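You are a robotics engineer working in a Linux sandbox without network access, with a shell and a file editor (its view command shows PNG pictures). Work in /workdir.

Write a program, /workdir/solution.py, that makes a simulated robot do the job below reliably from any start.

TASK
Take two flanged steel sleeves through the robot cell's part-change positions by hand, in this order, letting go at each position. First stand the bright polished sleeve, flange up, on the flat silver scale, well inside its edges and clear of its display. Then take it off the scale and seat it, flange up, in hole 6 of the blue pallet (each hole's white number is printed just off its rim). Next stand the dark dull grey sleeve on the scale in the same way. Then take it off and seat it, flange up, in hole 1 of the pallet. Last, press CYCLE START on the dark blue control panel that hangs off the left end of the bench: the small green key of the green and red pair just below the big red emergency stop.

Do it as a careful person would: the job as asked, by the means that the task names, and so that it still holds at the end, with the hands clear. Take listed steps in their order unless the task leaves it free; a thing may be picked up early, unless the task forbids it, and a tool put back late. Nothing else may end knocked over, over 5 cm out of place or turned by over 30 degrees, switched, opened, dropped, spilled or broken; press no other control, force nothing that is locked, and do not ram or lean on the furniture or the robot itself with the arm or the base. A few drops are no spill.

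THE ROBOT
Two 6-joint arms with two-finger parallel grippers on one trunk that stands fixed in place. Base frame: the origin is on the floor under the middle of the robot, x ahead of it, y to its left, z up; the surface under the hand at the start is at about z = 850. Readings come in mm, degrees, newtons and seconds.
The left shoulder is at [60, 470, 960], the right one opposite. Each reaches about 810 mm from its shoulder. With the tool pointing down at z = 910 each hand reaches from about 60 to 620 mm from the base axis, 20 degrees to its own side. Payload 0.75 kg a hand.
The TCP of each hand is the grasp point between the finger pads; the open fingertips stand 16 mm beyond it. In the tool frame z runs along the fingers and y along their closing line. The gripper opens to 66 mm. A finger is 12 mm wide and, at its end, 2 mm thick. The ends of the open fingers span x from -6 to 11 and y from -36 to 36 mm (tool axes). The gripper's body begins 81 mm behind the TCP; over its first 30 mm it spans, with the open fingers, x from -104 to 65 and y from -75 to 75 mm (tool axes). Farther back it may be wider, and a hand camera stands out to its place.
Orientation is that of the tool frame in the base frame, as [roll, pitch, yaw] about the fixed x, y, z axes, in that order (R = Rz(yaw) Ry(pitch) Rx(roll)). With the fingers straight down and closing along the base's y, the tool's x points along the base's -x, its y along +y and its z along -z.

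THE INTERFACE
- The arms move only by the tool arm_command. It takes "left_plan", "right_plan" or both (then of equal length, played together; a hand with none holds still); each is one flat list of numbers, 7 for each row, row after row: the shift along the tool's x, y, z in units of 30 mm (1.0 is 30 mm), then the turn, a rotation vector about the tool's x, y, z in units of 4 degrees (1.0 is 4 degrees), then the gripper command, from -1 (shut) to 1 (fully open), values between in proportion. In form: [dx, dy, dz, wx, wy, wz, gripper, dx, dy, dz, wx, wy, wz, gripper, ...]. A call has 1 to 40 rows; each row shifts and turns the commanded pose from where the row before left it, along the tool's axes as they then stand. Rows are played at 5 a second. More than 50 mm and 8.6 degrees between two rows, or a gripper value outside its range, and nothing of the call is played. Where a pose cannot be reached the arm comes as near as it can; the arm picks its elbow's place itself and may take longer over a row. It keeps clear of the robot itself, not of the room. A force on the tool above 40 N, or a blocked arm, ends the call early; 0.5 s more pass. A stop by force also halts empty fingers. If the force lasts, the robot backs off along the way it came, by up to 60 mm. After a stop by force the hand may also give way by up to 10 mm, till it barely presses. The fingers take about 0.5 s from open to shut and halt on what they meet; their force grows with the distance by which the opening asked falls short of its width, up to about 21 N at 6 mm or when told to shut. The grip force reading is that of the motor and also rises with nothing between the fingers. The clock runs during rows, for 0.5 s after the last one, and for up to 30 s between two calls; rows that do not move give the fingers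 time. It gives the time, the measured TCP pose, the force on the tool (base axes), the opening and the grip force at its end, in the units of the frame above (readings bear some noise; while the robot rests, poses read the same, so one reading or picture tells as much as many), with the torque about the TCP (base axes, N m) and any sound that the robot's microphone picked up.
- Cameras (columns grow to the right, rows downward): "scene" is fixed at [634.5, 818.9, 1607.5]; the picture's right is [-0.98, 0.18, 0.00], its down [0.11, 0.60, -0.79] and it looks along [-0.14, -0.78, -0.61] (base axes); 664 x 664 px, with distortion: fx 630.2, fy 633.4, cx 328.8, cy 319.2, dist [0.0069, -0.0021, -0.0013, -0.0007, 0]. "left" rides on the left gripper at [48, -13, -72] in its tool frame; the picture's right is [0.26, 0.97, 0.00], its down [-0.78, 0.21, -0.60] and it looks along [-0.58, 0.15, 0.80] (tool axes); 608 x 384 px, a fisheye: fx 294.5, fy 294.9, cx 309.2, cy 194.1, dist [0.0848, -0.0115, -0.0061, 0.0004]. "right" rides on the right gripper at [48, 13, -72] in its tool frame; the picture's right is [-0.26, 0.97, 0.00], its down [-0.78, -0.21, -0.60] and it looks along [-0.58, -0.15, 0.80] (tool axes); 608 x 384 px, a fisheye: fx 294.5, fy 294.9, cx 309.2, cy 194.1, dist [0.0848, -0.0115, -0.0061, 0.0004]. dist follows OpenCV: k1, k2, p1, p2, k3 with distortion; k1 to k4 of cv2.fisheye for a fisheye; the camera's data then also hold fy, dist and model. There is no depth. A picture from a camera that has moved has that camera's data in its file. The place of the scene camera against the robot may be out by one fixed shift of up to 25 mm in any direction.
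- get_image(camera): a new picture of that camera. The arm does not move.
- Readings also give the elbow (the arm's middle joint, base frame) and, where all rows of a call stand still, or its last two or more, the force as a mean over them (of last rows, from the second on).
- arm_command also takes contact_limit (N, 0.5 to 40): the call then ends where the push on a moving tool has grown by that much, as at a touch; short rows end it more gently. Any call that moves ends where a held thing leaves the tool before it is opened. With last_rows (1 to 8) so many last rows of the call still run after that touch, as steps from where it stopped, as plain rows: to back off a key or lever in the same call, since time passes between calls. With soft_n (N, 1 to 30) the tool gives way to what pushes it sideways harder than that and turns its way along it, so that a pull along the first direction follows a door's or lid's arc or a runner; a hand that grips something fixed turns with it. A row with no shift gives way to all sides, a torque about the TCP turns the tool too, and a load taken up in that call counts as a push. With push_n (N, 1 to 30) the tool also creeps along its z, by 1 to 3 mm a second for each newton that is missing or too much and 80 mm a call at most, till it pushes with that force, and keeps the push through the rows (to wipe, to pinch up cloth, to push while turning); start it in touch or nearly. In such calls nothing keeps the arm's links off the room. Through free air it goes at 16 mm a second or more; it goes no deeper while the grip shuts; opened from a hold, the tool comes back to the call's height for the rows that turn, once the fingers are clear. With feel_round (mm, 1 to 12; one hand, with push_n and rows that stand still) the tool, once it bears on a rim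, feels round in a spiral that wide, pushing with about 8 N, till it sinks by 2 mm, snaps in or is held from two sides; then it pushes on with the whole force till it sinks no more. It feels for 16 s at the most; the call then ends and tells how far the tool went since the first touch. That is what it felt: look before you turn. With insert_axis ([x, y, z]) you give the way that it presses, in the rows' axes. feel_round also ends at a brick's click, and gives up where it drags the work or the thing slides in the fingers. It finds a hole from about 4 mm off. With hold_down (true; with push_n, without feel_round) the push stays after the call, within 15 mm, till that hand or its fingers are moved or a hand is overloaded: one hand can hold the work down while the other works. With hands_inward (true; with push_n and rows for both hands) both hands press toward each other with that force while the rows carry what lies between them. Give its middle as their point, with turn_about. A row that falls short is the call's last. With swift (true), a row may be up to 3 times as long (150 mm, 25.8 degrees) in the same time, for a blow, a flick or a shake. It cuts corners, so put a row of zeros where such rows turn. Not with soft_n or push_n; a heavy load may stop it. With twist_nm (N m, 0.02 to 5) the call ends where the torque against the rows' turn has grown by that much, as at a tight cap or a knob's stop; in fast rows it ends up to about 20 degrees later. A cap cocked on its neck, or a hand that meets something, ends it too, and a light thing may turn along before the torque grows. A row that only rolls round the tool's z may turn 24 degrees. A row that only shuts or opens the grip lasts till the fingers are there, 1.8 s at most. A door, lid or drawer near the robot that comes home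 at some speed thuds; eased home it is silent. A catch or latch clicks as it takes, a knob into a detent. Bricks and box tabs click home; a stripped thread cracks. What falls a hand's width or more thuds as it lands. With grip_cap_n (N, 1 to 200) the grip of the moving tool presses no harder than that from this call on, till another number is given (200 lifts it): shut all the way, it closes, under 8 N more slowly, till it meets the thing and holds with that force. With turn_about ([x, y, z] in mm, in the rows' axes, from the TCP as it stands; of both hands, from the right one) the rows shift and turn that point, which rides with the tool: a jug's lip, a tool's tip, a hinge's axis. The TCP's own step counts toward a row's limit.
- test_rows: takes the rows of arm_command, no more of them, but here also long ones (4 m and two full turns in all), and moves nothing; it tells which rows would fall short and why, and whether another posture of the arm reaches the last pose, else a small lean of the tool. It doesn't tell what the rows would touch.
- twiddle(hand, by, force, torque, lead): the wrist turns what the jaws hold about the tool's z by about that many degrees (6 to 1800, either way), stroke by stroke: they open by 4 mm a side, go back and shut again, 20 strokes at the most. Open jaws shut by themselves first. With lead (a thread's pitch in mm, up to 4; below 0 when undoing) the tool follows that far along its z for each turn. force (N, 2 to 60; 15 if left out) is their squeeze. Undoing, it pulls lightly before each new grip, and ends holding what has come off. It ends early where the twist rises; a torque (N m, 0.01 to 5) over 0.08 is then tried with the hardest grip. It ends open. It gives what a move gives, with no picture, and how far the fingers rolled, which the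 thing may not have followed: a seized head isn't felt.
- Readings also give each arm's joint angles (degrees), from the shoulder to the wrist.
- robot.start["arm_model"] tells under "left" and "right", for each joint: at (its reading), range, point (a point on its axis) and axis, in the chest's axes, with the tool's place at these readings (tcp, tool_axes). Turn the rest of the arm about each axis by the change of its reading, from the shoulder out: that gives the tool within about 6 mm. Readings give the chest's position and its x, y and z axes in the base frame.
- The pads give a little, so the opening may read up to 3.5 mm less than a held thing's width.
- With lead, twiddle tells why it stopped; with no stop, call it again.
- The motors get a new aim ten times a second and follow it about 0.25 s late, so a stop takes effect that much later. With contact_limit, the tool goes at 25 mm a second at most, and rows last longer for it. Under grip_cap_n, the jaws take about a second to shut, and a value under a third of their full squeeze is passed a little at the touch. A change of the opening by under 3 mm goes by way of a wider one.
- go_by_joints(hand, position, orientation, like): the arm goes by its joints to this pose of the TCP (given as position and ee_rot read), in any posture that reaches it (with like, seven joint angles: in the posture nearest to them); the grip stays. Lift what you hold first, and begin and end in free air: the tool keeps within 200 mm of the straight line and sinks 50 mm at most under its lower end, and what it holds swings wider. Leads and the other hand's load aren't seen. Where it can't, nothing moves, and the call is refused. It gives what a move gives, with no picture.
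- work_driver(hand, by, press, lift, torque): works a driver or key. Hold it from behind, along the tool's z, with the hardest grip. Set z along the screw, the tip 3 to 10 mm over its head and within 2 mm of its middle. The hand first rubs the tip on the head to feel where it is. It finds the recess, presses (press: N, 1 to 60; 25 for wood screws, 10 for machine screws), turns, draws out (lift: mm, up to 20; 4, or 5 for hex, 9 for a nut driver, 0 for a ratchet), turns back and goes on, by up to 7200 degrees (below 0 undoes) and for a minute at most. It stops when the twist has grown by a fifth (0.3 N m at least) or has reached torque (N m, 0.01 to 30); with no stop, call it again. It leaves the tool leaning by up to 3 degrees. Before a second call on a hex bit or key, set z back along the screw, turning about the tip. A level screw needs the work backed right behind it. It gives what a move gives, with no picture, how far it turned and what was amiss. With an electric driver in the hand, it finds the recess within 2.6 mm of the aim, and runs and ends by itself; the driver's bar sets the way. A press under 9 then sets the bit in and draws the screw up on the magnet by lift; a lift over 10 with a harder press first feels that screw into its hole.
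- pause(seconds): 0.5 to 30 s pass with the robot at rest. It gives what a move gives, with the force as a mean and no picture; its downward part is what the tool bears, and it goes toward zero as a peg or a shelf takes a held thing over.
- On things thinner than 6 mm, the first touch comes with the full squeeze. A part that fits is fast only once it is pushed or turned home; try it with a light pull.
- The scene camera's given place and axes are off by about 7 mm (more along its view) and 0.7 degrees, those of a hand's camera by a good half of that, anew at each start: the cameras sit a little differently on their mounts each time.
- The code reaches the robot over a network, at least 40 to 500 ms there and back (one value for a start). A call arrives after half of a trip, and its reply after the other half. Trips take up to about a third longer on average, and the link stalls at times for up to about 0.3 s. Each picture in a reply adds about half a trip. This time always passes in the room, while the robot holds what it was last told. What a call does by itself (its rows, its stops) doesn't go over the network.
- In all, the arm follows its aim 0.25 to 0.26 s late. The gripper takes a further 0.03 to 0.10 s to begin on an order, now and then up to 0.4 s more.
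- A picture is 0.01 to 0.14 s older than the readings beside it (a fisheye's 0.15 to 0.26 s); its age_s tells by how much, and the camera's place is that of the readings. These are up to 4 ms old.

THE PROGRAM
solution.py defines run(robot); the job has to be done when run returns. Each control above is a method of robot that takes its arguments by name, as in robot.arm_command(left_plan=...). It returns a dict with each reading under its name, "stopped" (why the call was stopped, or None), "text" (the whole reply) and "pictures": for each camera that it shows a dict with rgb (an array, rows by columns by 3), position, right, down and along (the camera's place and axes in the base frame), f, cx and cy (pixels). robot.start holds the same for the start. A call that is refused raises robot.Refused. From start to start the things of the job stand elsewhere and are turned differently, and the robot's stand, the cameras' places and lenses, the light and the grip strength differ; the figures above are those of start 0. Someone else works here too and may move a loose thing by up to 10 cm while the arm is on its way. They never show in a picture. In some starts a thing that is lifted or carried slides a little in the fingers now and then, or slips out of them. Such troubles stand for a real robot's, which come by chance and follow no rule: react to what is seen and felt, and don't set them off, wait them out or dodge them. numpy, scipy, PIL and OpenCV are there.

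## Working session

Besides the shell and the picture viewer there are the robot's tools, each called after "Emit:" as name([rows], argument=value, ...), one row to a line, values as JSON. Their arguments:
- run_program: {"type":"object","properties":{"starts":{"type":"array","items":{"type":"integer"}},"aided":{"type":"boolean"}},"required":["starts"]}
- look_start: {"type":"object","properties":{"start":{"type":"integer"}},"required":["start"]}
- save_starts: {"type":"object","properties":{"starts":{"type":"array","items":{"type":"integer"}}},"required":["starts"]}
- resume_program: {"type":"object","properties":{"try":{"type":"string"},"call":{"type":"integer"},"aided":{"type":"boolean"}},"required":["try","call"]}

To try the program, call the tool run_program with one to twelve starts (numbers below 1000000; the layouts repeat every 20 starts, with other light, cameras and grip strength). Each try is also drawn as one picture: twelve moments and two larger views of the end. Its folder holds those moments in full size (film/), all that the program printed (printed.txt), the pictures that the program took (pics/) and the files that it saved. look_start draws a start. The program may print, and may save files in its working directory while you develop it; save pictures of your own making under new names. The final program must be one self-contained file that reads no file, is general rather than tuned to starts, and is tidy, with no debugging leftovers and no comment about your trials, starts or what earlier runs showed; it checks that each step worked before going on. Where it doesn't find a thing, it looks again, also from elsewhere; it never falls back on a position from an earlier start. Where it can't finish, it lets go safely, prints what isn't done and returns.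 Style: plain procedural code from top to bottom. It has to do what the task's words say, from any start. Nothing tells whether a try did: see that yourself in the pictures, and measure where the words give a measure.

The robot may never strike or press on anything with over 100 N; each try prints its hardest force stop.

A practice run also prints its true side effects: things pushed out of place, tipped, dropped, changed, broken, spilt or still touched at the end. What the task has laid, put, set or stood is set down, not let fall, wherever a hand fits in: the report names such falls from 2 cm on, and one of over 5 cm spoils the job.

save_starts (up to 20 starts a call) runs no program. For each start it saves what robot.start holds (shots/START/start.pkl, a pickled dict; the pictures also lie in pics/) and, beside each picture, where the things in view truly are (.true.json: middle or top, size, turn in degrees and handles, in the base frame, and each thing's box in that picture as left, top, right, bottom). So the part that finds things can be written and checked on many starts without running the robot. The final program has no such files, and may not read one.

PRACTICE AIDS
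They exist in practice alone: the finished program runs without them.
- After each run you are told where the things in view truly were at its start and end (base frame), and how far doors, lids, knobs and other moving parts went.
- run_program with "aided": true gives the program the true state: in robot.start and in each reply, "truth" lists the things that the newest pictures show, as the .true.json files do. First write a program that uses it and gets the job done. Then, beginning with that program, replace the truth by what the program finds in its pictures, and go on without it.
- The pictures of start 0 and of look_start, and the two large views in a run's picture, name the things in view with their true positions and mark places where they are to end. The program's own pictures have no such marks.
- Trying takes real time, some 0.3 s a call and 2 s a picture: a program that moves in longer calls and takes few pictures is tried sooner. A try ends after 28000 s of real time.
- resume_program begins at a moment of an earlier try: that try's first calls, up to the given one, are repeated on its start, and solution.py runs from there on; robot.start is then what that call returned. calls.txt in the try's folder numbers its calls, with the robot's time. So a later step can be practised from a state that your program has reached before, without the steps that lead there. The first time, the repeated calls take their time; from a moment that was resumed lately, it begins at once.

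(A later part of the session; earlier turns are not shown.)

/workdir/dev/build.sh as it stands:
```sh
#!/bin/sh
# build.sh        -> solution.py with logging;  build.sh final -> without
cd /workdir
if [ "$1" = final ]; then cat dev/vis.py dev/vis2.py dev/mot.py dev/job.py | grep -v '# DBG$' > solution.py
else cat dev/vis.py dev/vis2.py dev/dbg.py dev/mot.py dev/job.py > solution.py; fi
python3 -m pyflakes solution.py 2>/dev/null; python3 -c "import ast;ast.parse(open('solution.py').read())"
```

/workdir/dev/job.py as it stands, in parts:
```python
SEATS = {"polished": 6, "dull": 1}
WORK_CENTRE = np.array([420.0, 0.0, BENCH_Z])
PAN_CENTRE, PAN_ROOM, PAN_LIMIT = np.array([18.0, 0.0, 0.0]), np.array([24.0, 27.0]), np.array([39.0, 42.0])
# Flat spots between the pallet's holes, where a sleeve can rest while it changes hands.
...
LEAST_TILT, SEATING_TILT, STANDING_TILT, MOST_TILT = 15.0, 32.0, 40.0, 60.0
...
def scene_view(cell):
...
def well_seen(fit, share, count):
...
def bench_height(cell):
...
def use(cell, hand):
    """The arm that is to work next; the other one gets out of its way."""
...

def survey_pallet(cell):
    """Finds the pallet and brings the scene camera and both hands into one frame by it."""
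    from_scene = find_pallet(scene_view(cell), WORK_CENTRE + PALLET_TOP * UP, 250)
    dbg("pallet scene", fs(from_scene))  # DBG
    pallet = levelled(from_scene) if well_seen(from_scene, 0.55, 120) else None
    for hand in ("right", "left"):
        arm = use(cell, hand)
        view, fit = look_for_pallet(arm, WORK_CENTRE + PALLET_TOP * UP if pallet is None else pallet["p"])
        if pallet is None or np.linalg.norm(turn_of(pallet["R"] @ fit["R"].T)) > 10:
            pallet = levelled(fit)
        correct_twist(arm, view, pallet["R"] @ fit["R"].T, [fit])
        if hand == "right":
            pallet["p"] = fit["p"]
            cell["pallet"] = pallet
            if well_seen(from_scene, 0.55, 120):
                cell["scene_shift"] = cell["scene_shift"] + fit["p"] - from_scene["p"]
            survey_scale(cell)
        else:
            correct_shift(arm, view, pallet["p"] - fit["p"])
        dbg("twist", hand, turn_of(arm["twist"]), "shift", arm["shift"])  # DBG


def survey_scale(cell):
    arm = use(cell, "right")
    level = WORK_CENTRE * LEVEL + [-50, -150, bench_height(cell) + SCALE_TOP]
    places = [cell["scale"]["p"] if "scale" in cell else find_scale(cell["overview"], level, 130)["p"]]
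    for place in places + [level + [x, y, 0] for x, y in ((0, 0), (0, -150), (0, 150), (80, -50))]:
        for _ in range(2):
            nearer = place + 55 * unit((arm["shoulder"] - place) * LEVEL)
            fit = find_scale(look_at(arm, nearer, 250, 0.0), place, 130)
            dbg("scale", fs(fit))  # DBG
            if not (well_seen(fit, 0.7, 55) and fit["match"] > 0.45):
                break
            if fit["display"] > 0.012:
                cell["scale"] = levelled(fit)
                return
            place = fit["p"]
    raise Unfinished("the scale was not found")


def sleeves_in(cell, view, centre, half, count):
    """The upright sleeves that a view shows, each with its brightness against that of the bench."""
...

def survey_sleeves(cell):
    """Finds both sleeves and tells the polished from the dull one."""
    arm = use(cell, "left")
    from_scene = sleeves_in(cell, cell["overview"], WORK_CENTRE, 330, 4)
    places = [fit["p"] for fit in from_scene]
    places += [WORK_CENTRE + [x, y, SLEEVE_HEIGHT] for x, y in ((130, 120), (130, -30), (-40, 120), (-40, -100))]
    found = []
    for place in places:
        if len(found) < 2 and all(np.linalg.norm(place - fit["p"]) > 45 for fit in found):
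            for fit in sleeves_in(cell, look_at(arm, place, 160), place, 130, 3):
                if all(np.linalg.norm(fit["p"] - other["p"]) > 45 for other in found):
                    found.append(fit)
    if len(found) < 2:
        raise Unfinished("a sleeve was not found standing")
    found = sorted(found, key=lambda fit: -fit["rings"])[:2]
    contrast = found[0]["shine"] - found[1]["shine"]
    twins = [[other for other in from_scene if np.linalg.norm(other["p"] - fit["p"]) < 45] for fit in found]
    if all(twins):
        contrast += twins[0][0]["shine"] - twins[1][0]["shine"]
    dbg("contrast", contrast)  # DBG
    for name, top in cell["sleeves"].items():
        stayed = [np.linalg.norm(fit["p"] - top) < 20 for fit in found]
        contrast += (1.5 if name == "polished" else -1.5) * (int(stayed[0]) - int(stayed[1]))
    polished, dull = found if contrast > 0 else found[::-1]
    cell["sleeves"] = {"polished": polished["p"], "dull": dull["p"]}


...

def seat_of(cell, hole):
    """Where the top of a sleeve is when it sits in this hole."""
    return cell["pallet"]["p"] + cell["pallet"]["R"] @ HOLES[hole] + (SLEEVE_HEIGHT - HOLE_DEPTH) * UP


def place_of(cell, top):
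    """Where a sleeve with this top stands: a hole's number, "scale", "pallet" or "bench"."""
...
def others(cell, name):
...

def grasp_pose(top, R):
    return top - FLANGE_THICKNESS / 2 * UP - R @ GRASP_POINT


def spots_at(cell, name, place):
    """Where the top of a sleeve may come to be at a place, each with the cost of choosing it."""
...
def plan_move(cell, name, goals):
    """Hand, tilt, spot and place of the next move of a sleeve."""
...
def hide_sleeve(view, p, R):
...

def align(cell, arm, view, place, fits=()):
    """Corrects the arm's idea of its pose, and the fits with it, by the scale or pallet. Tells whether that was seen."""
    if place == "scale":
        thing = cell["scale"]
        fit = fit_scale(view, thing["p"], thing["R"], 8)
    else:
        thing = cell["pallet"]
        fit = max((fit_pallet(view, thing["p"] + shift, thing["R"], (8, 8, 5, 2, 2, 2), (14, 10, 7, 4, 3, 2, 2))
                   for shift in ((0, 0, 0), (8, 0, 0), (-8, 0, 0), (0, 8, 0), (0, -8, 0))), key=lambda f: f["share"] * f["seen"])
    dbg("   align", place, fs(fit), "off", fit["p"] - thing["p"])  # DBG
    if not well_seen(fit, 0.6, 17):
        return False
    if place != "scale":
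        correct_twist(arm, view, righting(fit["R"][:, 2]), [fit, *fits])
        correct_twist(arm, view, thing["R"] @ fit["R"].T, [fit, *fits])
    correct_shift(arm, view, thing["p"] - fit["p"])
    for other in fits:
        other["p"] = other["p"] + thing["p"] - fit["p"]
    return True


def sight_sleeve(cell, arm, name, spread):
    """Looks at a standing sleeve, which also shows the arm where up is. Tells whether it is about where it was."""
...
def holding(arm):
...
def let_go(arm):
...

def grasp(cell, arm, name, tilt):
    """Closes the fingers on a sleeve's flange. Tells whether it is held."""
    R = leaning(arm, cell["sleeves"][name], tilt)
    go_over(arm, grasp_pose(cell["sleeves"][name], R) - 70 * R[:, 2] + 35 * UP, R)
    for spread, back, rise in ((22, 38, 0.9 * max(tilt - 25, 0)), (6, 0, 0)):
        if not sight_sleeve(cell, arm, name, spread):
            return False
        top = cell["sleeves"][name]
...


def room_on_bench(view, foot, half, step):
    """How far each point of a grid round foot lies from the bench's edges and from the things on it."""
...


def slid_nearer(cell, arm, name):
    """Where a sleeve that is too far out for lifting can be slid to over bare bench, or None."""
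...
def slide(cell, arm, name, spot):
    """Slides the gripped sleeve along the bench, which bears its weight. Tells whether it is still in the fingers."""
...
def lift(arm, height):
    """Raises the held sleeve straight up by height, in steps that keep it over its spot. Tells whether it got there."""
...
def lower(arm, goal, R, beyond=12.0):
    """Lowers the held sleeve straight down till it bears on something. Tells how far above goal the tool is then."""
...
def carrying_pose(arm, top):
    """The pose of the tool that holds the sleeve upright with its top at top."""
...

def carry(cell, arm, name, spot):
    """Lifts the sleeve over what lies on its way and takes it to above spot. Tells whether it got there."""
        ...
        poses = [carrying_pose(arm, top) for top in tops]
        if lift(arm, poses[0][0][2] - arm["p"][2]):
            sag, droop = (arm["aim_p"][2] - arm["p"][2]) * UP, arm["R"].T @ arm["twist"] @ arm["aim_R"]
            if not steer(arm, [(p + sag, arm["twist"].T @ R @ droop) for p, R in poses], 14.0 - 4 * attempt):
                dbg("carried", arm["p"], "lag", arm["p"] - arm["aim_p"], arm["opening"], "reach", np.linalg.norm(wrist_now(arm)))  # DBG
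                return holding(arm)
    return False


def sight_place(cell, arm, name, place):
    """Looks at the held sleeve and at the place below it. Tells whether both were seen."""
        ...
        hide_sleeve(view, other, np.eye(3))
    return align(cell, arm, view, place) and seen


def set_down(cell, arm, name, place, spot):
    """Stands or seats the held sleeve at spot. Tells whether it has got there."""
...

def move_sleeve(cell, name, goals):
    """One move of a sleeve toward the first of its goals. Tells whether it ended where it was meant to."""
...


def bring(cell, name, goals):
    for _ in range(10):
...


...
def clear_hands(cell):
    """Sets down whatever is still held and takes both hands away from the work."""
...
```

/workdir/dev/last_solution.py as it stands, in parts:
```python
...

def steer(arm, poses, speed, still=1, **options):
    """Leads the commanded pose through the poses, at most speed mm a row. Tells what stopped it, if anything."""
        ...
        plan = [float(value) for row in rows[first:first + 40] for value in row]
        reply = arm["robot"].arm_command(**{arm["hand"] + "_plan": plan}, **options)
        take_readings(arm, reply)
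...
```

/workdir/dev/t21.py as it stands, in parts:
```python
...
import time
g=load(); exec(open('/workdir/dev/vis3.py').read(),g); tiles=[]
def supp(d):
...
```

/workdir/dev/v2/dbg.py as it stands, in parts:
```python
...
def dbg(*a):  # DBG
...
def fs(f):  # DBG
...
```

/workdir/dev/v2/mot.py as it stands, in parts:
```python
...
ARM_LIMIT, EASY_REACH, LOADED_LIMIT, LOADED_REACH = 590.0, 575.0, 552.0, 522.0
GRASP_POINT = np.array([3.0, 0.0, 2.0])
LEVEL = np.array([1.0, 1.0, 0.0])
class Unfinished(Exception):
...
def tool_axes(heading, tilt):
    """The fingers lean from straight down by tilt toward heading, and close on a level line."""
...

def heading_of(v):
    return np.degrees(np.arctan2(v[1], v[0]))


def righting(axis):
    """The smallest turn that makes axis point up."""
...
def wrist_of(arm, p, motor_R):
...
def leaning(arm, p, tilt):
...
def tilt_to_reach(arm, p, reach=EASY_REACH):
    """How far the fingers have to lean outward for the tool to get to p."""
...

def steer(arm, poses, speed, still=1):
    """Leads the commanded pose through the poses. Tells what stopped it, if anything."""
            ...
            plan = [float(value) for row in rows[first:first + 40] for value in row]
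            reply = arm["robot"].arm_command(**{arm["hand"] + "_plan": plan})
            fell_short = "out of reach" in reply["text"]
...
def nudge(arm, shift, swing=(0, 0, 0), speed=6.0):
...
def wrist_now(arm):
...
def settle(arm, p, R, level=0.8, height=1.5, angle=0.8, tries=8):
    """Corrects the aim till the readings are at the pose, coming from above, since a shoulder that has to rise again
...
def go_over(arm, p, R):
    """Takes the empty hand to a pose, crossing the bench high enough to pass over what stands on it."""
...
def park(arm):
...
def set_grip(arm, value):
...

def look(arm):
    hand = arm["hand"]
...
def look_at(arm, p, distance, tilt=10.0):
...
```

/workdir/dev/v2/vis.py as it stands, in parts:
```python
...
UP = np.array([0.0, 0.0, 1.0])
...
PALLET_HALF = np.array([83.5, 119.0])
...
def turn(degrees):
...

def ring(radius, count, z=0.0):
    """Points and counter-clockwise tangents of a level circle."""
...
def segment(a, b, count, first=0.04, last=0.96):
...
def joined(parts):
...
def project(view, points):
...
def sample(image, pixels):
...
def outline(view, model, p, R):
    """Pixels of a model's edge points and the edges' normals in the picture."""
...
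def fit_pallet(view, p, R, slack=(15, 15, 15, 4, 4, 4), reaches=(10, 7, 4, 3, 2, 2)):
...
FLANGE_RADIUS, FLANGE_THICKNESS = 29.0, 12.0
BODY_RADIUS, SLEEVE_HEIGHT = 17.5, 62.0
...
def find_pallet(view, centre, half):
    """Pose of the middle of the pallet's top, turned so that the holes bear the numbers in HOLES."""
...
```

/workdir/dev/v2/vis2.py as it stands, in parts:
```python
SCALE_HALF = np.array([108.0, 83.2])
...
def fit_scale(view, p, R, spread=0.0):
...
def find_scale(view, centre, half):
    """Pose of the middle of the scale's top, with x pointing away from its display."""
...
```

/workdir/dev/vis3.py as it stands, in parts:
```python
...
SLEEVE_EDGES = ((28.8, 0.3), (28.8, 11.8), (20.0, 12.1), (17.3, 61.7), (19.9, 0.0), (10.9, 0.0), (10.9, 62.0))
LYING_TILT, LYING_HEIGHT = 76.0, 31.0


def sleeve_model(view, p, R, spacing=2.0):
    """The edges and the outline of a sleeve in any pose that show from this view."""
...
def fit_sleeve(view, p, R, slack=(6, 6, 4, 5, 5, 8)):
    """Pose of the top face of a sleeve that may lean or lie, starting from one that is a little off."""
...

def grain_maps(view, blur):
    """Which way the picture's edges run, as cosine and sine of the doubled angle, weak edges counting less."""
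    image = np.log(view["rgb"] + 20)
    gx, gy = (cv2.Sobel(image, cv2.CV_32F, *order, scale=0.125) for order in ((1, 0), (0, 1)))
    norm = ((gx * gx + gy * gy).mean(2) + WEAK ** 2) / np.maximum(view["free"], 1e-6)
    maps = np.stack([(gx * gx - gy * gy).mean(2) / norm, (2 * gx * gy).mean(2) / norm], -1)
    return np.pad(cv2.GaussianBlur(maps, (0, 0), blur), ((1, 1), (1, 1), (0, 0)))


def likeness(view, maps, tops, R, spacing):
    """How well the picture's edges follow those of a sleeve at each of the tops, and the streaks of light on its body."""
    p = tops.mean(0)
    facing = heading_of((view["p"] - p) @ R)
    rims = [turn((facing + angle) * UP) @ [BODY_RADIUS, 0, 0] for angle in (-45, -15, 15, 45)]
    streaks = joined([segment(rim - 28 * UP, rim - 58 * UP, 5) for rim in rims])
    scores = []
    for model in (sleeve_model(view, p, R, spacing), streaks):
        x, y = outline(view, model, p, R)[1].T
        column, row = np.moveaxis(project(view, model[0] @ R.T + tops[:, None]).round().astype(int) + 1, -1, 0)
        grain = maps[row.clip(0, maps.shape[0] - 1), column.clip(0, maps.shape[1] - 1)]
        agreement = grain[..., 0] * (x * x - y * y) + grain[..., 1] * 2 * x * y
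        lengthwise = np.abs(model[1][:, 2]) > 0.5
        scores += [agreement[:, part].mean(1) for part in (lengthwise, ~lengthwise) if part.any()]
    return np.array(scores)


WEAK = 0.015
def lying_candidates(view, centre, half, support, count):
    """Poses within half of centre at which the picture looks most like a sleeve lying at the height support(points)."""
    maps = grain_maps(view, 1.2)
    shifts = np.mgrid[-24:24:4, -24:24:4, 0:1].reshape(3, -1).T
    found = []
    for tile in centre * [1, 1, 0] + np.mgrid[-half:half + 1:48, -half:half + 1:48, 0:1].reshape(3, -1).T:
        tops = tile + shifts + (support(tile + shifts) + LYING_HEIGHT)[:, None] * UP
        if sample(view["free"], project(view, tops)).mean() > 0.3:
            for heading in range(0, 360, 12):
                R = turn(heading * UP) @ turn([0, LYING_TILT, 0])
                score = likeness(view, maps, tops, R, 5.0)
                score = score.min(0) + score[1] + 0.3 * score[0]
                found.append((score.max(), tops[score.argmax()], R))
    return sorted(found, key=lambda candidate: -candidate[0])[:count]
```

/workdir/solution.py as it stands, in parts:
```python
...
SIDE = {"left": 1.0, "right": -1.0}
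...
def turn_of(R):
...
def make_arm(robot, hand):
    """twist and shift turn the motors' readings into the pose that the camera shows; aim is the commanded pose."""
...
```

Emit:
run_program(starts=[56,59], aided=true)

```text
start 56: the program ran to its end; ended at 104 s after 67 calls; force stops 0; side effects: none; picture: runs/020_start56/film.png
truly, at the start (base frame, mm): polished sleeve middle [380.0, 170.0, 889.0], turned -90.0 degrees; bench scale pan top [368.0, -138.0, 868.0], turned -90.0 degrees; pallet nest 6 top [300.0, 14.0, 858.0], turned -90.0 degrees; dull sleeve middle [495.0, 40.0, 881.0], turned -155.0 degrees; pallet nest 1 top [380.0, 170.0, 858.0], turned -90.0 degrees; cycle start key middle [780.0, 374.0, 1118.0], slid to -0.0 (shut 0.0, open 2.0); path clear button middle [540.0, -488.0, 916.0], slid to -0.0 (shut 0.0, open 4.0); path selector middle [555.0, -435.0, 919.0], turned to 40.0 degrees (shut 0.0, open 120.0); fixture key middle [487.0, -240.0, 941.0], turned -90.0 degrees; touch pad five middle [535.0, -340.0, 911.0], slid to -0.0 (shut 0.0, open 5.0); fixture key ring middle [471.0, -240.0, 930.0], turned to 0.0 degrees (shut 0.0, open 360.0); fixture key switch middle [501.0, -240.0, 941.0], turned to -0.0 degrees (shut 0.0, open 90.0); plain spare fixture key middle [471.0, -240.0, 909.0], turned to 0.0 degrees (shut 0.0, open 80.0); bench scale tare button middle [264.0, -193.0, 869.0], slid to -0.0 (shut 0.0, open 2.0); touch pad six middle [655.0, -360.0, 991.0], slid to -0.0 (shut 0.0, open 5.0); touch pad three middle [585.0, -240.0, 961.0], slid to -0.0 (shut 0.0, open 5.0)
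truly, at the end (base frame, mm): polished sleeve middle [369.0, 138.0, 911.0], turned -83.0 degrees; bench scale pan top [368.0, -138.0, 868.0], turned -90.0 degrees; pallet nest 6 top [300.0, 14.0, 858.0], turned -90.0 degrees; dull sleeve middle [495.0, 40.0, 881.0], turned -155.0 degrees; cycle start key middle [780.0, 374.0, 1118.0], slid to -0.0 (shut 0.0, open 2.0); parts pallet middle [340.0, 92.0, 865.0], turned -90.0 degrees; bench scale middle [350.0, -138.0, 859.0], turned -90.0 degrees; path clear button middle [540.0, -488.0, 916.0], slid to -0.0 (shut 0.0, open 4.0); touch pad one middle [545.0, -140.0, 921.0], slid to -0.0 (shut 0.0, open 5.0); path selector middle [555.0, -435.0, 919.0], turned to 40.0 degrees (shut 0.0, open 120.0); sponge middle [690.0, 100.0, 866.0]; fixture key middle [487.0, -240.0, 941.0], turned -90.0 degrees; touch pad five middle [535.0, -340.0, 911.0], slid to -0.0 (shut 0.0, open 5.0); fixture key ring middle [471.0, -240.0, 930.0], turned to 0.0 degrees (shut 0.0, open 360.0); fixture key switch middle [501.0, -240.0, 941.0], turned to -0.0 degrees (shut 0.0, open 90.0); bench scale tare button middle [264.0, -193.0, 869.0], slid to -0.0 (shut 0.0, open 2.0)
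truly, parts that move: cycle start key slides from 0 (shut) to 2 (open) mm: -0 at the start, -0 to -0 on the way, -0 at the end; path clear button slides from 0 (shut) to 4 (open) mm: -0 at the start, -0 to -0 on the way, -0 at the end; path selector turns from 0 (shut) to 120 (open) degrees: 40 at the start, 40 to 40 on the way, 40 at the end; touch pad five slides from 0 (shut) to 5 (open) mm: -0 at the start, -0 to -0 on the way, -0 at the end; fixture key ring turns from 0 (shut) to 360 (open) degrees: 0 at the start, 0 to 0 on the way, 0 at the end; fixture key switch turns from 0 (shut) to 90 (open) degrees: -0 at the start, -0 to -0 on the way, -0 at the end; plain spare fixture key turns from 0 (shut) to 80 (open) degrees: 0 at the start, 0 to 0 on the way, 0 at the end; bench scale tare button slides from 0 (shut) to 2 (open) mm: -0 at the start, -0 to -0 on the way, -0 at the end
lifted tool tilt 15 open 57.4 [(2, array([12., -2., 20.]))]
turned tool tilt 40 open 57.4 [(27, array([  9., -11.,  16.]))]
turned tool tilt 66 open 57.4 [(51, array([ 14., -25.,  12.]))]
turned tool tilt 92 open 57.5 [(75, array([ 12., -33.,  12.]))]
moved tool tilt 92 open 57.4 [(75, array([ 11., -33.,  12.]))]
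cap 14 None tool tilt 92 open 57.5 [(28, array([ 24., -34.,   3.]))]
cap 10 None tool tilt 92 open 57.3 [(28, array([ 23., -33.,   2.]))]
cap 8 None tool tilt 92 open 57.3 [(18, array([ 26., -33.,  -1.]))]
cap 6 None tool tilt 92 open 57.3 [(18, array([ 25., -34.,  -1.]))]
cap 5 None tool tilt 92 open 57.4 [(14, array([ 26., -33.,  -3.]))]
cap 4 None tool tilt 92 open 57.4 [(14, array([ 26., -33.,  -3.]))]
cap 3 None tool tilt 92 open 57.4 [(14, array([ 26., -33.,  -3.]))]
cap 2 stopped in row 3 (left hand): the held thing left the tool; the commanded pose is now the measured one tool tilt 92 open 50.4 [(0, array([ 90., -35.,  -4.]))]

start 59: the program ran to its end; ended at 101 s after 63 calls; force stops 0; side effects: none; picture: runs/020_start59/film.png
truly, at the start (base frame, mm): polished sleeve middle [368.0, 168.0, 889.0], turned -90.0 degrees; bench scale pan top [356.0, -140.0, 868.0], turned -90.0 degrees; pallet nest 6 top [288.0, 12.0, 858.0], turned -90.0 degrees; dull sleeve middle [480.0, 133.0, 881.0], turned 3.0 degrees; pallet nest 1 top [368.0, 168.0, 858.0], turned -90.0 degrees; cycle start key middle [830.0, 424.0, 1118.0], slid to -0.0 (shut 0.0, open 2.0); path clear button middle [590.0, -438.0, 916.0], slid to -0.0 (shut 0.0, open 4.0); path selector middle [605.0, -385.0, 919.0], turned to 40.0 degrees (shut 0.0, open 120.0); bench scale tare button middle [252.0, -195.0, 869.0], slid to -0.0 (shut 0.0, open 2.0); touch pad five middle [585.0, -290.0, 911.0], slid to -0.0 (shut 0.0, open 5.0); parts pallet middle [328.0, 90.0, 865.0], turned -90.0 degrees; fixture key middle [537.0, -190.0, 941.0], turned -90.0 degrees; fixture key ring middle [521.0, -190.0, 930.0], turned to 0.0 degrees (shut 0.0, open 360.0); fixture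 key switch middle [551.0, -190.0, 941.0], turned to -0.0 degrees (shut 0.0, open 90.0); plain spare fixture key middle [521.0, -190.0, 909.0], turned to 0.0 degrees (shut 0.0, open 80.0); bench scale middle [338.0, -140.0, 859.0], turned -90.0 degrees
truly, at the end (base frame, mm): polished sleeve middle [353.0, 170.0, 896.0], turned -88.0 degrees; bench scale pan top [356.0, -140.0, 868.0], turned -90.0 degrees; pallet nest 6 top [288.0, 12.0, 858.0], turned -90.0 degrees; dull sleeve middle [480.0, 133.0, 881.0], turned 3.0 degrees; cycle start key middle [830.0, 424.0, 1118.0], slid to -0.0 (shut 0.0, open 2.0); parts pallet middle [328.0, 90.0, 865.0], turned -90.0 degrees; bench scale middle [338.0, -140.0, 859.0], turned -90.0 degrees; touch pad one middle [595.0, -90.0, 921.0], slid to -0.0 (shut 0.0, open 5.0); path clear button middle [590.0, -438.0, 916.0], slid to -0.0 (shut 0.0, open 4.0); fixture key ring middle [521.0, -190.0, 930.0], turned to 0.0 degrees (shut 0.0, open 360.0); fixture key middle [537.0, -190.0, 941.0], turned -90.0 degrees; sponge middle [740.0, 150.0, 866.0]; path selector middle [605.0, -385.0, 919.0], turned to 40.0 degrees (shut 0.0, open 120.0); plain spare fixture key middle [521.0, -190.0, 909.0], turned to 0.0 degrees (shut 0.0, open 80.0); fixture key switch middle [551.0, -190.0, 941.0], turned to -0.0 degrees (shut 0.0, open 90.0); bench scale tare button middle [252.0, -195.0, 869.0], slid to -0.0 (shut 0.0, open 2.0)
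truly, parts that move: cycle start key slides from 0 (shut) to 2 (open) mm: -0 at the start, -0 to -0 on the way, -0 at the end; path clear button slides from 0 (shut) to 4 (open) mm: -0 at the start, -0 to -0 on the way, -0 at the end; path selector turns from 0 (shut) to 120 (open) degrees: 40 at the start, 40 to 40 on the way, 40 at the end; bench scale tare button slides from 0 (shut) to 2 (open) mm: -0 at the start, -0 to -0 on the way, -0 at the end; touch pad five slides from 0 (shut) to 5 (open) mm: -0 at the start, -0 to -0 on the way, -0 at the end; fixture key ring turns from 0 (shut) to 360 (open) degrees: 0 at the start, 0 to 0 on the way, 0 at the end; fixture key switch turns from 0 (shut) to 90 (open) degrees: -0 at the start, -0 to -0 on the way, -0 at the end; plain spare fixture key turns from 0 (shut) to 80 (open) degrees: 0 at the start, 0 to 0 on the way, 0 at the end
lifted tool tilt 15 open 55.5 [(2, array([ 7., -1., 27.]))]
turned tool tilt 40 open 55.5 [(26, array([ 8., -1., 28.]))]
turned tool tilt 66 open 55.5 [(52, array([ 9.,  1., 30.]))]
turned tool tilt 92 open 55.5 [(78, array([ 9.,  1., 31.]))]
moved tool tilt 92 open 55.5 [(78, array([10.,  1., 31.]))]
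cap 14 None tool tilt 92 open 56.1 [(78, array([10.,  1., 30.]))]
cap 10 None tool tilt 92 open 56.1 [(77, array([11.,  1., 30.]))]
cap 8 None tool tilt 92 open 56.1 [(52, array([19.,  2., 26.]))]
cap 6 None tool tilt 92 open 56.2 [(33, array([26.,  1., 19.]))]
cap 5 None tool tilt 92 open 56.2 [(32, array([27.,  1., 19.]))]
cap 4 None tool tilt 92 open 56.2 [(32, array([26.,  1., 19.]))]
cap 3 stopped in row 3 (left hand): the held thing left the tool; the commanded pose is now the measured one tool tilt 92 open 46.2 [(61, array([107., -10., -18.]))]
```

```bash
cd /workdir
python3 - <<'E'
s=open('dev/vis3.py').read()
a=s.index('def grain_maps')
s=s[:a]+'''def grain_maps(view, blur):
    """Which way the picture's edges run, as cosine and sine of the doubled angle, and where the view is free."""
    image = np.log(view["rgb"] + 20)
    gx, gy = (cv2.Sobel(image, cv2.CV_32F, *order, scale=0.125) for order in ((1, 0), (0, 1)))
    weight = view["free"] / ((gx * gx + gy * gy).mean(2) + 0.015 ** 2)
    maps = np.stack([(gx * gx - gy * gy).mean(2) * weight, (2 * gx * gy).mean(2) * weight, view["free"]], -1)
    return np.pad(cv2.GaussianBlur(maps, (0, 0), blur), ((1, 1), (1, 1), (0, 0)))


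def likeness(view, maps, tops, R, spacing):
    """For a sleeve at each of the tops, how well the picture follows its sides, its rims and the streaks of light on its body."""
    p = tops.mean(0)
    points, tangents, _ = sleeve_model(view, p, R, spacing)
    sides = np.abs(tangents[:, 2]) > 0.5
    rims = [turn((heading_of((view["p"] - p) @ R) + angle) * UP) @ [BODY_RADIUS, 0, 0] for angle in (-45, -15, 15, 45)]
    streaks = joined([segment(rim - 28 * UP, rim - 58 * UP, 5) for rim in rims])
    scores = []
    for model in ((points[sides], tangents[sides]), (points[~sides], tangents[~sides]), streaks):
        x, y = outline(view, model, p, R)[1].T
        column, row = np.moveaxis(project(view, model[0] @ R.T + tops[:, None]).round().astype(int) + 1, -1, 0)
        even, odd, free = np.moveaxis(maps[row.clip(0, len(maps) - 1), column.clip(0, maps.shape[1] - 1)], -1, 0)
        scores.append((even * (x * x - y * y) + odd * 2 * x * y).sum(1) / np.maximum(free.sum(1), 0.7 * len(x) + 1))
    return np.array(scores)


def find_sleeve(view, guesses):
    """The sleeve, in any pose, that is near one of the guesses (places close together, and axes for them), or None."""
    guesses = [(tops, R) for tops, R in guesses if sample(view["free"], project(view, tops)).mean() > 0.3]
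    if not guesses:
        return None
    distance = np.median([np.linalg.norm(tops[0] - view["p"]) for tops, _ in guesses])
    coarse, fine = grain_maps(view, 1.2 * view["f"] / distance), grain_maps(view, 0.5)
    candidates = []
    for tops, R in guesses:
        parts = likeness(view, coarse, tops, R, 5.0)
        score = parts.min(0) + parts[1] + 0.3 * parts[0]
        candidates.append((score.max(), tops[score.argmax()], R))
    fits = [fit_sleeve(view, p, R) for _, p, R in sorted(candidates, key=lambda candidate: -candidate[0])[:25]]
    for fit in fits:
        fit["match"] = fit["share"] + likeness(view, fine, fit["p"][None], fit["R"], 2.0).min()
    best = max(fits, key=lambda fit: fit["match"] * min(fit["seen"], 150))
    dbg("   sleeve", fs(best))  # DBG
    return best if best["match"] > 0.92 else None
'''
s=s.replace("LYING_TILT, LYING_HEIGHT = 76.0, 31.0\n","")
open('dev/vis3.py','w').write(s)

s=open('dev/mot.py').read()
h='''def heading_of(v):
    return np.degrees(np.arctan2(v[1], v[0]))


'''
s=s.replace(h,'')
s=s.replace("def steer(arm, poses, speed, still=1):","def steer(arm, poses, speed, still=1, **options):")
s=s.replace('''arm_command(**{arm["hand"] + "_plan": plan})''','''arm_command(**{arm["hand"] + "_plan": plan}, **options)''')
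s=s.replace('''def look(arm):''','''def cap_grip(arm, newtons):
    return steer(arm, [(arm["aim_p"], arm["aim_R"])], 6.0, still=6, grip_cap_n=newtons)


def look(arm):''')
open('dev/mot.py','w').write(s)
s=open('dev/vis.py').read()
s=s.replace("def ring(radius",h+"def ring(radius")
open('dev/vis.py','w').write(s)

s=open('dev/job.py').read()
a=s.index('def survey_sleeves'); b=s.index('def seat_of')
s=s[:a]+'''def arm_for(cell, place):
    return use(cell, "left" if place[1] > -130 else "right")


def standing_sleeves(cell, overview):
    """Up to two sleeves that stand flange up, the brighter one first."""
    from_scene = sleeves_in(cell, overview, WORK_CENTRE, 330, 4)
    places = [fit["p"] for fit in from_scene] + list(cell["sleeves"].values())
    places += [WORK_CENTRE + [x, y, SLEEVE_HEIGHT] for x, y in SEARCH_SPOTS]
    found = []
    for place in places:
        if len(found) < 2 and all(np.linalg.norm(place - fit["p"]) > 45 for fit in found):
            for fit in sleeves_in(cell, look_at(arm_for(cell, place), place, 160), place, 130, 3):
                if all(np.linalg.norm(fit["p"] - other["p"]) > 45 for other in found):
                    found.append(fit)
    found = sorted(found, key=lambda fit: -fit["rings"])[:2]
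    twins = [[other for other in from_scene if np.linalg.norm(other["p"] - fit["p"]) < 45] for fit in found]
    shines = [fit["shine"] + (twin[0]["shine"] if all(twins) else 0.0) for fit, twin in zip(found, twins)]
    dbg("shines", *shines)  # DBG
    return [found[i]["p"] for i in np.argsort(shines)[::-1]]


def name_sleeves(cell, tops):
    """The brighter sleeve is the polished one, unless a sleeve is still where it was last known to be."""
    def stayed(names):
        return sum(np.linalg.norm(top - cell["sleeves"][name]) < 25 for name, top in zip(names, tops) if name in cell["sleeves"])

    return dict(zip(max(("polished", "dull"), ("dull", "polished"), key=stayed), tops))


'''+s[b:]
s=s.replace('''PAN_CENTRE, PAN_ROOM''','''SEARCH_SPOTS = ((130, 120), (130, -30), (-40, 120), (-40, -60), (-40, -230))
PAN_CENTRE, PAN_ROOM''',1)

s=s.replace('''        fit = max((fit_pallet(view, thing["p"] + shift, thing["R"], (8, 8, 5, 2, 2, 2), (14, 10, 7, 4, 3, 2, 2))
                   for shift in ((0, 0, 0), (8, 0, 0), (-8, 0, 0), (0, 8, 0), (0, -8, 0))), key=lambda f: f["share"] * f["seen"])
''','''        shifts = np.mgrid[-spread:spread + 1:8, -spread:spread + 1:8, 0:1].reshape(3, -1).T
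        fit = max((fit_pallet(view, thing["p"] + shift, thing["R"], (8, 8, 5, 2, 2, 2), (14, 10, 7, 4, 3, 2, 2))
                   for shift in shifts if np.linalg.norm(shift) <= spread), key=lambda f: f["share"] * f["seen"])
''')
s=s.replace("def align(cell, arm, view, place, fits=()):","def align(cell, arm, view, place, fits=(), spread=8):")
s=s.replace('''fit_scale(view, thing["p"], thing["R"], 8)''','''fit_scale(view, thing["p"], thing["R"], spread)''')
s=s.replace("def sight_place(cell, arm, name, place):","def sight_place(cell, arm, name, place, spread=8):")
s=s.replace("return align(cell, arm, view, place) and seen","return align(cell, arm, view, place, spread=spread) and seen")

a=s.index('def grasp(cell'); b=s.index('def room_on_bench')
s=s[:a]+'''def close_on(arm, top, axes, R):
    """Shuts the fingers on the sleeve with this pose, if the tool has got to it. Tells whether it is held."""
    off = (grasp_pose(top, R, axes[:, 2]) - arm["p"]) @ R
    dbg("grasp off", off, "reach", np.linalg.norm(wrist_now(arm)))  # DBG
    if (np.abs(off) < [4.5, 3, 6]).all():
        arm["held"] = (top - arm["p"]) @ arm["R"], arm["R"].T @ axes
        set_grip(arm, -1.0)
        dbg("opening", arm["opening"])  # DBG
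        if holding(arm):
            return True
    let_go(arm)
    return False


def grasp(cell, arm, name, tilt):
    """Takes hold of a standing sleeve by its flange. Tells whether it is held."""
    R = leaning(arm, cell["sleeves"][name], tilt)
    go_over(arm, grasp_pose(cell["sleeves"][name], R) - 70 * R[:, 2] + 35 * UP, R)
    for spread, back, rise in ((22, 38, 0.9 * max(tilt - 25, 0)), (6, 0, 0)):
        if not sight_sleeve(cell, arm, name, spread):
            return False
        top = cell["sleeves"][name]
        R = leaning(arm, top, tilt)
        settle(arm, grasp_pose(top, R) - back * R[:, 2] + rise * UP, R, 1.0 + back / 40, 1.5 + back / 12)
    return close_on(arm, top, np.eye(3), R)


'''+s[b:]
s=s.replace('''def grasp_pose(top, R):
    return top - FLANGE_THICKNESS / 2 * UP - R @ GRASP_POINT''','''def grasp_pose(top, R, axis=UP):
    return top - FLANGE_THICKNESS / 2 * axis - R @ GRASP_POINT''')

a=s.index('def move_sleeve'); b=s.index('def bring(')
s=s[:a]+'''def nearest_rest(cell, arm, name):
    return min(spots_at(cell, name, "pallet"), key=lambda spot: np.linalg.norm(spot[0] - arm["shoulder"]) + 8 * spot[1])[0]


def move_sleeve(cell, name, goals):
    """One move of a sleeve toward the first of its goals. Tells whether it ended where it was meant to."""
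    hand, tilt, spot, place = plan_move(cell, name, goals)
    arm = use(cell, hand)
    nearer = slid_nearer(cell, arm, name)
    if nearer is not None:
        spot, place = nearer, "bench"
    if not grasp(cell, arm, name, tilt):
        return False
    cell["set_at"][name] = None
    if place == "bench":
        placed = slide(cell, arm, name, spot)
    else:
        placed = carry(cell, arm, name, spot) and set_down(cell, arm, name, place, spot)
    if not holding(arm):
        cell["sleeves"][name] = arm["p"]
    elif not placed:
        cell["mishaps"].append((hand, place))
        rest = nearest_rest(cell, arm, name)
        dbg("PUT BACK", rest)  # DBG
        if not (carry(cell, arm, name, rest) and set_down(cell, arm, name, "pallet", rest)):
            lower(arm, arm["p"], arm["R"], 150.0)
    nudge(arm, 4 * UP)
    let_go(arm)
    placed = placed and sight_sleeve(cell, arm, name, 14)
    dbg("NOW", name, placed, cell["sleeves"][name], place_of(cell, cell["sleeves"][name]))  # DBG
    return placed and place_of(cell, cell["sleeves"][name]) == place


# A sleeve on its side rests on its flange and its foot: the lean of its axis, and the height of its top's middle.
LYING_TILT, LYING_HEIGHT = 76.0, 31.0
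# The fingertips, the fingers' backs and the front of the gripper's body, in the tool's frame.
HAND_CORNERS = np.array([[x, side * y, z] for side in (1, -1) for x, y, z in
                         ((4, 36, 16), (16, 48, -20), (65, 75, -81), (-104, 75, -81))])
# Under this grip the sleeve's weight turns it between the pads, but does not draw it out of them.
SWINGING_GRIP = 6


def ground_under(cell, points):
    """The height of the bench, the scale or the pallet at each point."""
    heights = np.full(len(points), bench_height(cell))
    for thing, half in ((cell["scale"], SCALE_HALF), (cell["pallet"], PALLET_HALF)):
        heights[(np.abs((points - thing["p"]) @ thing["R"])[:, :2] < half + 5).all(1)] = thing["p"][2]
    return heights


def look_for_lying(cell, name):
    """Searches the work area, from where the sleeve was lost, for a sleeve on its side."""
    shifts = np.mgrid[-24:24:4, -24:24:4, 0:1].reshape(3, -1).T
    axes = [turn(heading * UP) @ turn([0, LYING_TILT, 0]) for heading in range(0, 360, 12)]
    lost = cell["sleeves"][name] * LEVEL + (bench_height(cell) + 40) * UP
    spots = sorted((WORK_CENTRE + [x, y, 40] for x, y in SEARCH_SPOTS), key=lambda spot: np.linalg.norm(spot - lost))
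    for place in [lost] + spots:
        view = look_at(arm_for(cell, place), place, 190, 5.0)
        for other in others(cell, name):
            hide_sleeve(view, other, np.eye(3))
        tiles = [(place + tile + shifts) * LEVEL for tile in np.mgrid[-144:145:48, -144:145:48, 0:1].reshape(3, -1).T]
        tiles = [tile + np.outer(ground_under(cell, tile) + LYING_HEIGHT, UP) for tile in tiles]
        lying = find_sleeve(view, [(tile, R) for tile in tiles for R in axes])
        if lying is not None:
            return lying
    raise Unfinished(f"the {name} sleeve was not found, standing or lying")


def picking_axes(arm, lying, tilt, roll):
    """The fingers close across a lying sleeve, lean outward along it by tilt and are rolled about it."""
    axis = lying["R"][:, 2]
    along = axis if axis @ (arm["outward"]) > 0 else -axis
    return turn(roll * axis) @ tool_axes(heading_of(along), tilt)


def picking_cost(cell, arm, name, lying, tilt, roll):
    R = picking_axes(arm, lying, tilt, roll)
    p = grasp_pose(lying["p"], R, lying["R"][:, 2])
    corners = HAND_CORNERS @ R.T + p
    gaps = [corners[:, 2] - ground_under(cell, corners)]
    for other in others(cell, name):
        gaps.append(np.maximum(np.linalg.norm((corners - other) * LEVEL, axis=1) - FLANGE_RADIUS, corners[:, 2] - other[2]))
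    reach = np.linalg.norm(wrist_of(arm, p + 50 * UP, R))
    cost = 0.3 * tilt + 0.5 * abs(roll) + 4 * max(6 - np.min(gaps), 0) + max(reach - LOADED_REACH, 0)
    return cost + 30 * cell["mishaps"].count((arm["hand"], "lying")) if reach < ARM_LIMIT else np.inf


def grasp_lying(cell, arm, lying, tilt, roll):
    """Takes hold of a lying sleeve by its flange. Tells whether it is held."""
    R = picking_axes(arm, lying, tilt, roll)
    go_over(arm, grasp_pose(lying["p"], R, lying["R"][:, 2]) + R @ [25, 0, -100], R)
    for spread, offset in ((28, [12, 0, -52]), (8, [0, 0, -32]), (4, [0, 0, 0])):
        shifts = np.mgrid[-spread:spread + 1:4, -spread:spread + 1:4, 0:1].reshape(3, -1).T
        guesses = [(lying["p"] + shifts + rise * spread * UP, turn(swing * spread * UP) @ lying["R"])
                   for rise in (-0.4, 0, 0.4) for swing in (-0.3, 0, 0.3)]
        seen = find_sleeve(look(arm), guesses)
        if seen is None and spread > 4:
            return False
        lying = seen or lying
        R = picking_axes(arm, lying, tilt, roll)
        settle(arm, grasp_pose(lying["p"], R, lying["R"][:, 2]) + R @ offset, R, 1.0 + spread / 10, 1.5 + spread / 5)
    return close_on(arm, lying["p"], lying["R"], R)


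def carry_to(arm, poses, speed):
    """Takes the loaded hand through the poses, aiming above them by as much as the arm sags now."""
    sag, droop = (arm["aim_p"][2] - arm["p"][2]) * UP, arm["R"].T @ arm["twist"] @ arm["aim_R"]
    return not steer(arm, [(p + sag, arm["twist"].T @ R @ droop) for p, R in poses], speed) and holding(arm)


def swing_down(arm, p):
    """Lets the sleeve swing down in a loosened grip, at p. Tells whether it was then seen hanging below the fingers."""
    R = leaning(arm, p, max(12.0, tilt_to_reach(arm, p, LOADED_LIMIT)))
    if not carry_to(arm, [(0.8 * arm["p"] * LEVEL + p * [0.2, 0.2, 1], R), (p, R)], 12.0):
        return False
    for newtons in (14, 9, SWINGING_GRIP):
        cap_grip(arm, newtons)
    carry_to(arm, [(p, leaning(arm, p, MOST_TILT))], 8.0)
    cap_grip(arm, 200)
    view = look(arm)
    middle = arm["held"][0] - FLANGE_THICKNESS / 2 * arm["held"][1][:, 2]
    fits = []
    for angle in range(0, 76, 5):
        for sunk in (0, 4):
            axes = view["tool_R"] @ turn([0, angle + 180, 0])
            top = view["tool_p"] + view["tool_R"] @ middle + FLANGE_THICKNESS / 2 * axes[:, 2] - sunk * UP
            fits.append(fit_sleeve(view, top, axes, (4, 4, 4, 4, 4, 4)))
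    fit = max(fits, key=lambda f: f["share"] * f["seen"])
    arm["held"] = view["tool_R"].T @ (fit["p"] - view["tool_p"]), view["tool_R"].T @ fit["R"]
    dbg("EVENT swung", np.degrees(np.arctan2(-arm["held"][1][0, 2], -arm["held"][1][2, 2])), fs(fit), arm["held"][0], arm["held"][1][:, 2] * 100)  # DBG
    return holding(arm) and well_seen(fit, 0.45, 60)


def stand_up(cell, name):
    """Picks up a sleeve that has fallen over and stands it on the pallet."""
    lying = look_for_lying(cell, name)
    cell["sleeves"][name] = lying["p"]
    for arm in cell["arms"].values():
        arm["outward"] = (lying["p"] - arm["shoulder"]) * LEVEL
    cost, hand, tilt, roll = min((picking_cost(cell, arm, name, lying, tilt, roll), hand, tilt, roll)
                                 for hand, arm in cell["arms"].items() for tilt in range(0, 51, 5) for roll in range(-24, 25, 6))
    dbg("EVENT lying", hand, tilt, roll, cost, lying["p"], heading_of(lying["R"][:, 2]))  # DBG
    if np.isinf(cost):
        raise Unfinished(f"the {name} sleeve has fallen out of reach")
    arm = use(cell, hand)
    cell["mishaps"].append((hand, "lying"))
    if grasp_lying(cell, arm, lying, tilt, roll):
        rest, stood = nearest_rest(cell, arm, name), False
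        if lift(arm, 50) and swing_down(arm, rest + 40 * UP) and carry_to(arm, [carrying_pose(arm, rest + 40 * UP)], 10.0):
            sight_place(cell, arm, name, "pallet", 32)
            settle(arm, *carrying_pose(arm, rest + 25 * UP), 3.0, 6.0)
            stood = set_down(cell, arm, name, "pallet", rest)
        if not stood:
            lower(arm, arm["p"], arm["R"], 150.0)
            cell["sleeves"][name] = arm["p"]
        dbg("EVENT stood", stood)  # DBG
        nudge(arm, 4 * UP)
        let_go(arm)


def survey(cell):
    """Finds the pallet, the scale and both sleeves, and stands up a sleeve that has fallen over."""
    for _ in range(5):
        for arm in cell["arms"].values():
            park(arm)
        overview, before = scene_view(cell), cell["scene_shift"]
        survey_pallet(cell, overview)
        overview["p"] = overview["p"] + cell["scene_shift"] - before
        standing = name_sleeves(cell, standing_sleeves(cell, overview))
        if len(standing) == 2:
            cell["sleeves"] = standing
            return
        if standing and cell["sleeves"]:
            cell["sleeves"].update(standing)
            stand_up(cell, next(name for name in SEATS if name not in standing))
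    raise Unfinished("the sleeves were not both found standing")


'''+s[b:]
s=s.replace('''def survey_pallet(cell):''','''def survey_pallet(cell, overview):''').replace('find_pallet(scene_view(cell), WORK','find_pallet(overview, WORK')
s=s.replace("            survey_scale(cell)\n","            survey_scale(cell, overview)\n").replace("def survey_scale(cell):","def survey_scale(cell, overview):").replace('find_scale(cell["overview"], level','find_scale(overview, level')
s=s.replace('''        if lift(arm, poses[0][0][2] - arm["p"][2]):
            sag, droop = (arm["aim_p"][2] - arm["p"][2]) * UP, arm["R"].T @ arm["twist"] @ arm["aim_R"]
            if not steer(arm, [(p + sag, arm["twist"].T @ R @ droop) for p, R in poses], 14.0 - 4 * attempt):
                dbg("carried", arm["p"], "lag", arm["p"] - arm["aim_p"], arm["opening"], "reach", np.linalg.norm(wrist_now(arm)))  # DBG
                return holding(arm)
''','''        if lift(arm, poses[0][0][2] - arm["p"][2]) and carry_to(arm, poses, 14.0 - 4 * attempt):
            dbg("carried", arm["p"], "lag", arm["p"] - arm["aim_p"], arm["opening"], "reach", np.linalg.norm(wrist_now(arm)))  # DBG
            return True
''')
a=s.index('def carry_to'); b=s.index('def swing_down'); ct=s[a:b]; s=s[:a]+s[b:]
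s=s.replace("def carry(cell",ct+"def carry(cell")
open('dev/job.py','w').write(s)
E
sed -i 's#dev/vis2.py#dev/vis2.py dev/vis3.py#g' dev/build.sh; sh dev/build.sh; cat dev/build.sh | tail -3; python3 -m pyflakes --version
```

```text
if [ "$1" = final ]; then cat dev/vis.py dev/vis2.py dev/vis3.py dev/mot.py dev/job.py | grep -v '# DBG$' > solution.py
else cat dev/vis.py dev/vis2.py dev/vis3.py dev/dbg.py dev/mot.py dev/job.py > solution.py; fi
python3 -m pyflakes solution.py 2>/dev/null; python3 -c "import ast;ast.parse(open('solution.py').read())"
python3.13: No module named pyflakes
```

```bash
cd /workdir && python3 - <<'E'
s=open('dev/job.py').read()
s=s.replace('''def picking_axes(arm, lying, tilt, roll):
    """The fingers close across a lying sleeve, lean outward along it by tilt and are rolled about it."""
    axis = lying["R"][:, 2]
    along = axis if axis @ (arm["outward"]) > 0 else -axis
    return turn(roll * axis) @ tool_axes(heading_of(along), tilt)


def picking_cost(cell, arm, name, lying, tilt, roll):
    R = picking_axes(arm, lying, tilt, roll)
''','''def picking_axes(lying, end, tilt, roll):
    """The fingers close across a lying sleeve, lean by tilt toward its flange (end 1) or foot (-1) and are rolled about it."""
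    axis = lying["R"][:, 2]
    return turn(roll * axis) @ tool_axes(heading_of(end * axis), tilt)


def picking_cost(cell, arm, name, lying, posture):
    R = picking_axes(lying, *posture)
''')
s=s.replace('''    cost = 0.3 * tilt + 0.5 * abs(roll) + 4 * max(6 - np.min(gaps), 0) + max(reach - LOADED_REACH, 0)
    return cost + 30 * cell["mishaps"].count((arm["hand"], "lying")) if reach < ARM_LIMIT else np.inf
''','''    swing = np.linalg.norm(turn_of(R @ leaning(arm, p, 0).T))
    if reach > ARM_LIMIT or swing > 115:
        return np.inf
    cost = 0.2 * swing + 0.3 * posture[1] + 0.5 * abs(posture[2]) + 4 * max(6 - np.min(gaps), 0)
    return cost + max(reach - LOADED_REACH, 0) + 30 * cell["mishaps"].count((arm["hand"], "lying"))
''')
s=s.replace("def grasp_lying(cell, arm, lying, tilt, roll):","def grasp_lying(arm, lying, posture):").replace("picking_axes(arm, lying, tilt, roll)","picking_axes(lying, *posture)")
s=s.replace('''    for arm in cell["arms"].values():
        arm["outward"] = (lying["p"] - arm["shoulder"]) * LEVEL
    cost, hand, tilt, roll = min((picking_cost(cell, arm, name, lying, tilt, roll), hand, tilt, roll)
                                 for hand, arm in cell["arms"].items() for tilt in range(0, 51, 5) for roll in range(-24, 25, 6))
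    dbg("EVENT lying", hand, tilt, roll, cost,''','''    postures = [(end, tilt, roll) for end in (1, -1) for tilt in range(0, 51, 5) for roll in range(-24, 25, 6)]
    cost, hand, posture = min((picking_cost(cell, arm, name, lying, posture), hand, posture)
                              for hand, arm in cell["arms"].items() for posture in postures)
    dbg("EVENT lying", hand, posture, cost,''')
s=s.replace("grasp_lying(cell, arm, lying, tilt, roll)","grasp_lying(arm, lying, posture)")
open('dev/job.py','w').write(s)
E
cat > dev/lint.py <<'E'
import ast,sys,builtins,symtable
src=open('/workdir/solution.py').read(); top=symtable.symtable(src,'s','exec'); tree=ast.parse(src)
defined={s.get_name() for s in top.get_symbols() if s.is_assigned() or s.is_imported() or s.is_namespace()}
used={n.id for n in ast.walk(tree) if isinstance(n,ast.Name) and isinstance(n.ctx,ast.Load)}
def walk(t):
    for s in t.get_symbols():
        if s.is_global() and s.is_referenced() and s.get_name() not in defined and not hasattr(builtins,s.get_name()): print('undefined',t.get_name(),s.get_name())
    for c in t.get_children(): walk(c)
walk(top)
for d in defined-used-{'run'}: print('unused',d)
for f in tree.body:
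    if isinstance(f,ast.FunctionDef):
        ld={n.id for n in ast.walk(f) if isinstance(n,ast.Name) and isinstance(n.ctx,ast.Load)}
        st={n.id for n in ast.walk(f) if isinstance(n,ast.Name) and isinstance(n.ctx,ast.Store)}|{a.arg for a in f.args.args}
        if st-ld-{'_'}: print('unused local',f.name,st-ld-{'_'})
E
sed -i 's#python3 -m pyflakes solution.py 2>/dev/null;#python3 dev/lint.py;#' dev/build.sh
cat > dev/exp7.py <<'E'


def run(robot):
    cell = dict(robot=robot, arms={hand: make_arm(robot, hand) for hand in SIDE}, scene_shift=np.zeros(3), sleeves={}, mishaps=[], set_at={})
    survey(cell)
    rng = np.random.default_rng(int(abs(robot.start["pictures"]["scene"]["position"][0]) * 10))
    def truth(s):
        r = robot.get_image(camera="scene")
        t = [(t["name"][0], t["centre"], t["tilt"]) for t in r["truth"] if "sleeve" in t["name"]]
        print(s, t); dbg("EVENT truth", s, t)
    for attempt in range(4):
        name = "polished" if attempt % 2 == 0 or np.linalg.norm((cell["sleeves"]["dull"] - cell["arms"]["left"]["shoulder"]) * LEVEL) > 620 else "dull"
        arm = use(cell, "left")
        if not grasp(cell, arm, name, max(25.0, tilt_to_reach(arm, cell["sleeves"][name], LOADED_REACH))):
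            survey(cell); continue
        while True:
            off = rng.uniform(-50, 95), rng.uniform(-125, 70)
            spot = cell["pallet"]["p"] + [*off, 62]
            if np.linalg.norm((spot - arm["shoulder"]) * LEVEL) < 600 and all(np.linalg.norm((spot - o) * LEVEL) > 100 for o in others(cell, name)):
                break
        carry(cell, arm, name, spot)
        a = rng.uniform(0, 6.28)
        nudge(arm, -6 * UP, 14 * np.array([np.cos(a), np.sin(a), 0]), 14.0)
        set_grip(arm, 1.0); arm["held"] = None
        cell["sleeves"][name] = arm["p"]
        nudge(arm, 50 * UP, speed=15.0)
        park(arm); truth("dropped")
        cell["mishaps"] = []
        try:
            survey(cell)
        except Unfinished as e:
            print(e); truth("failed"); break
        truth("after")
    clear_hands(cell)
E
sh dev/build.sh; cat dev/exp7.py >> solution.py
```

```text
unused DISPLAY_HALF
unused local fit_flange {'pixels'}
```

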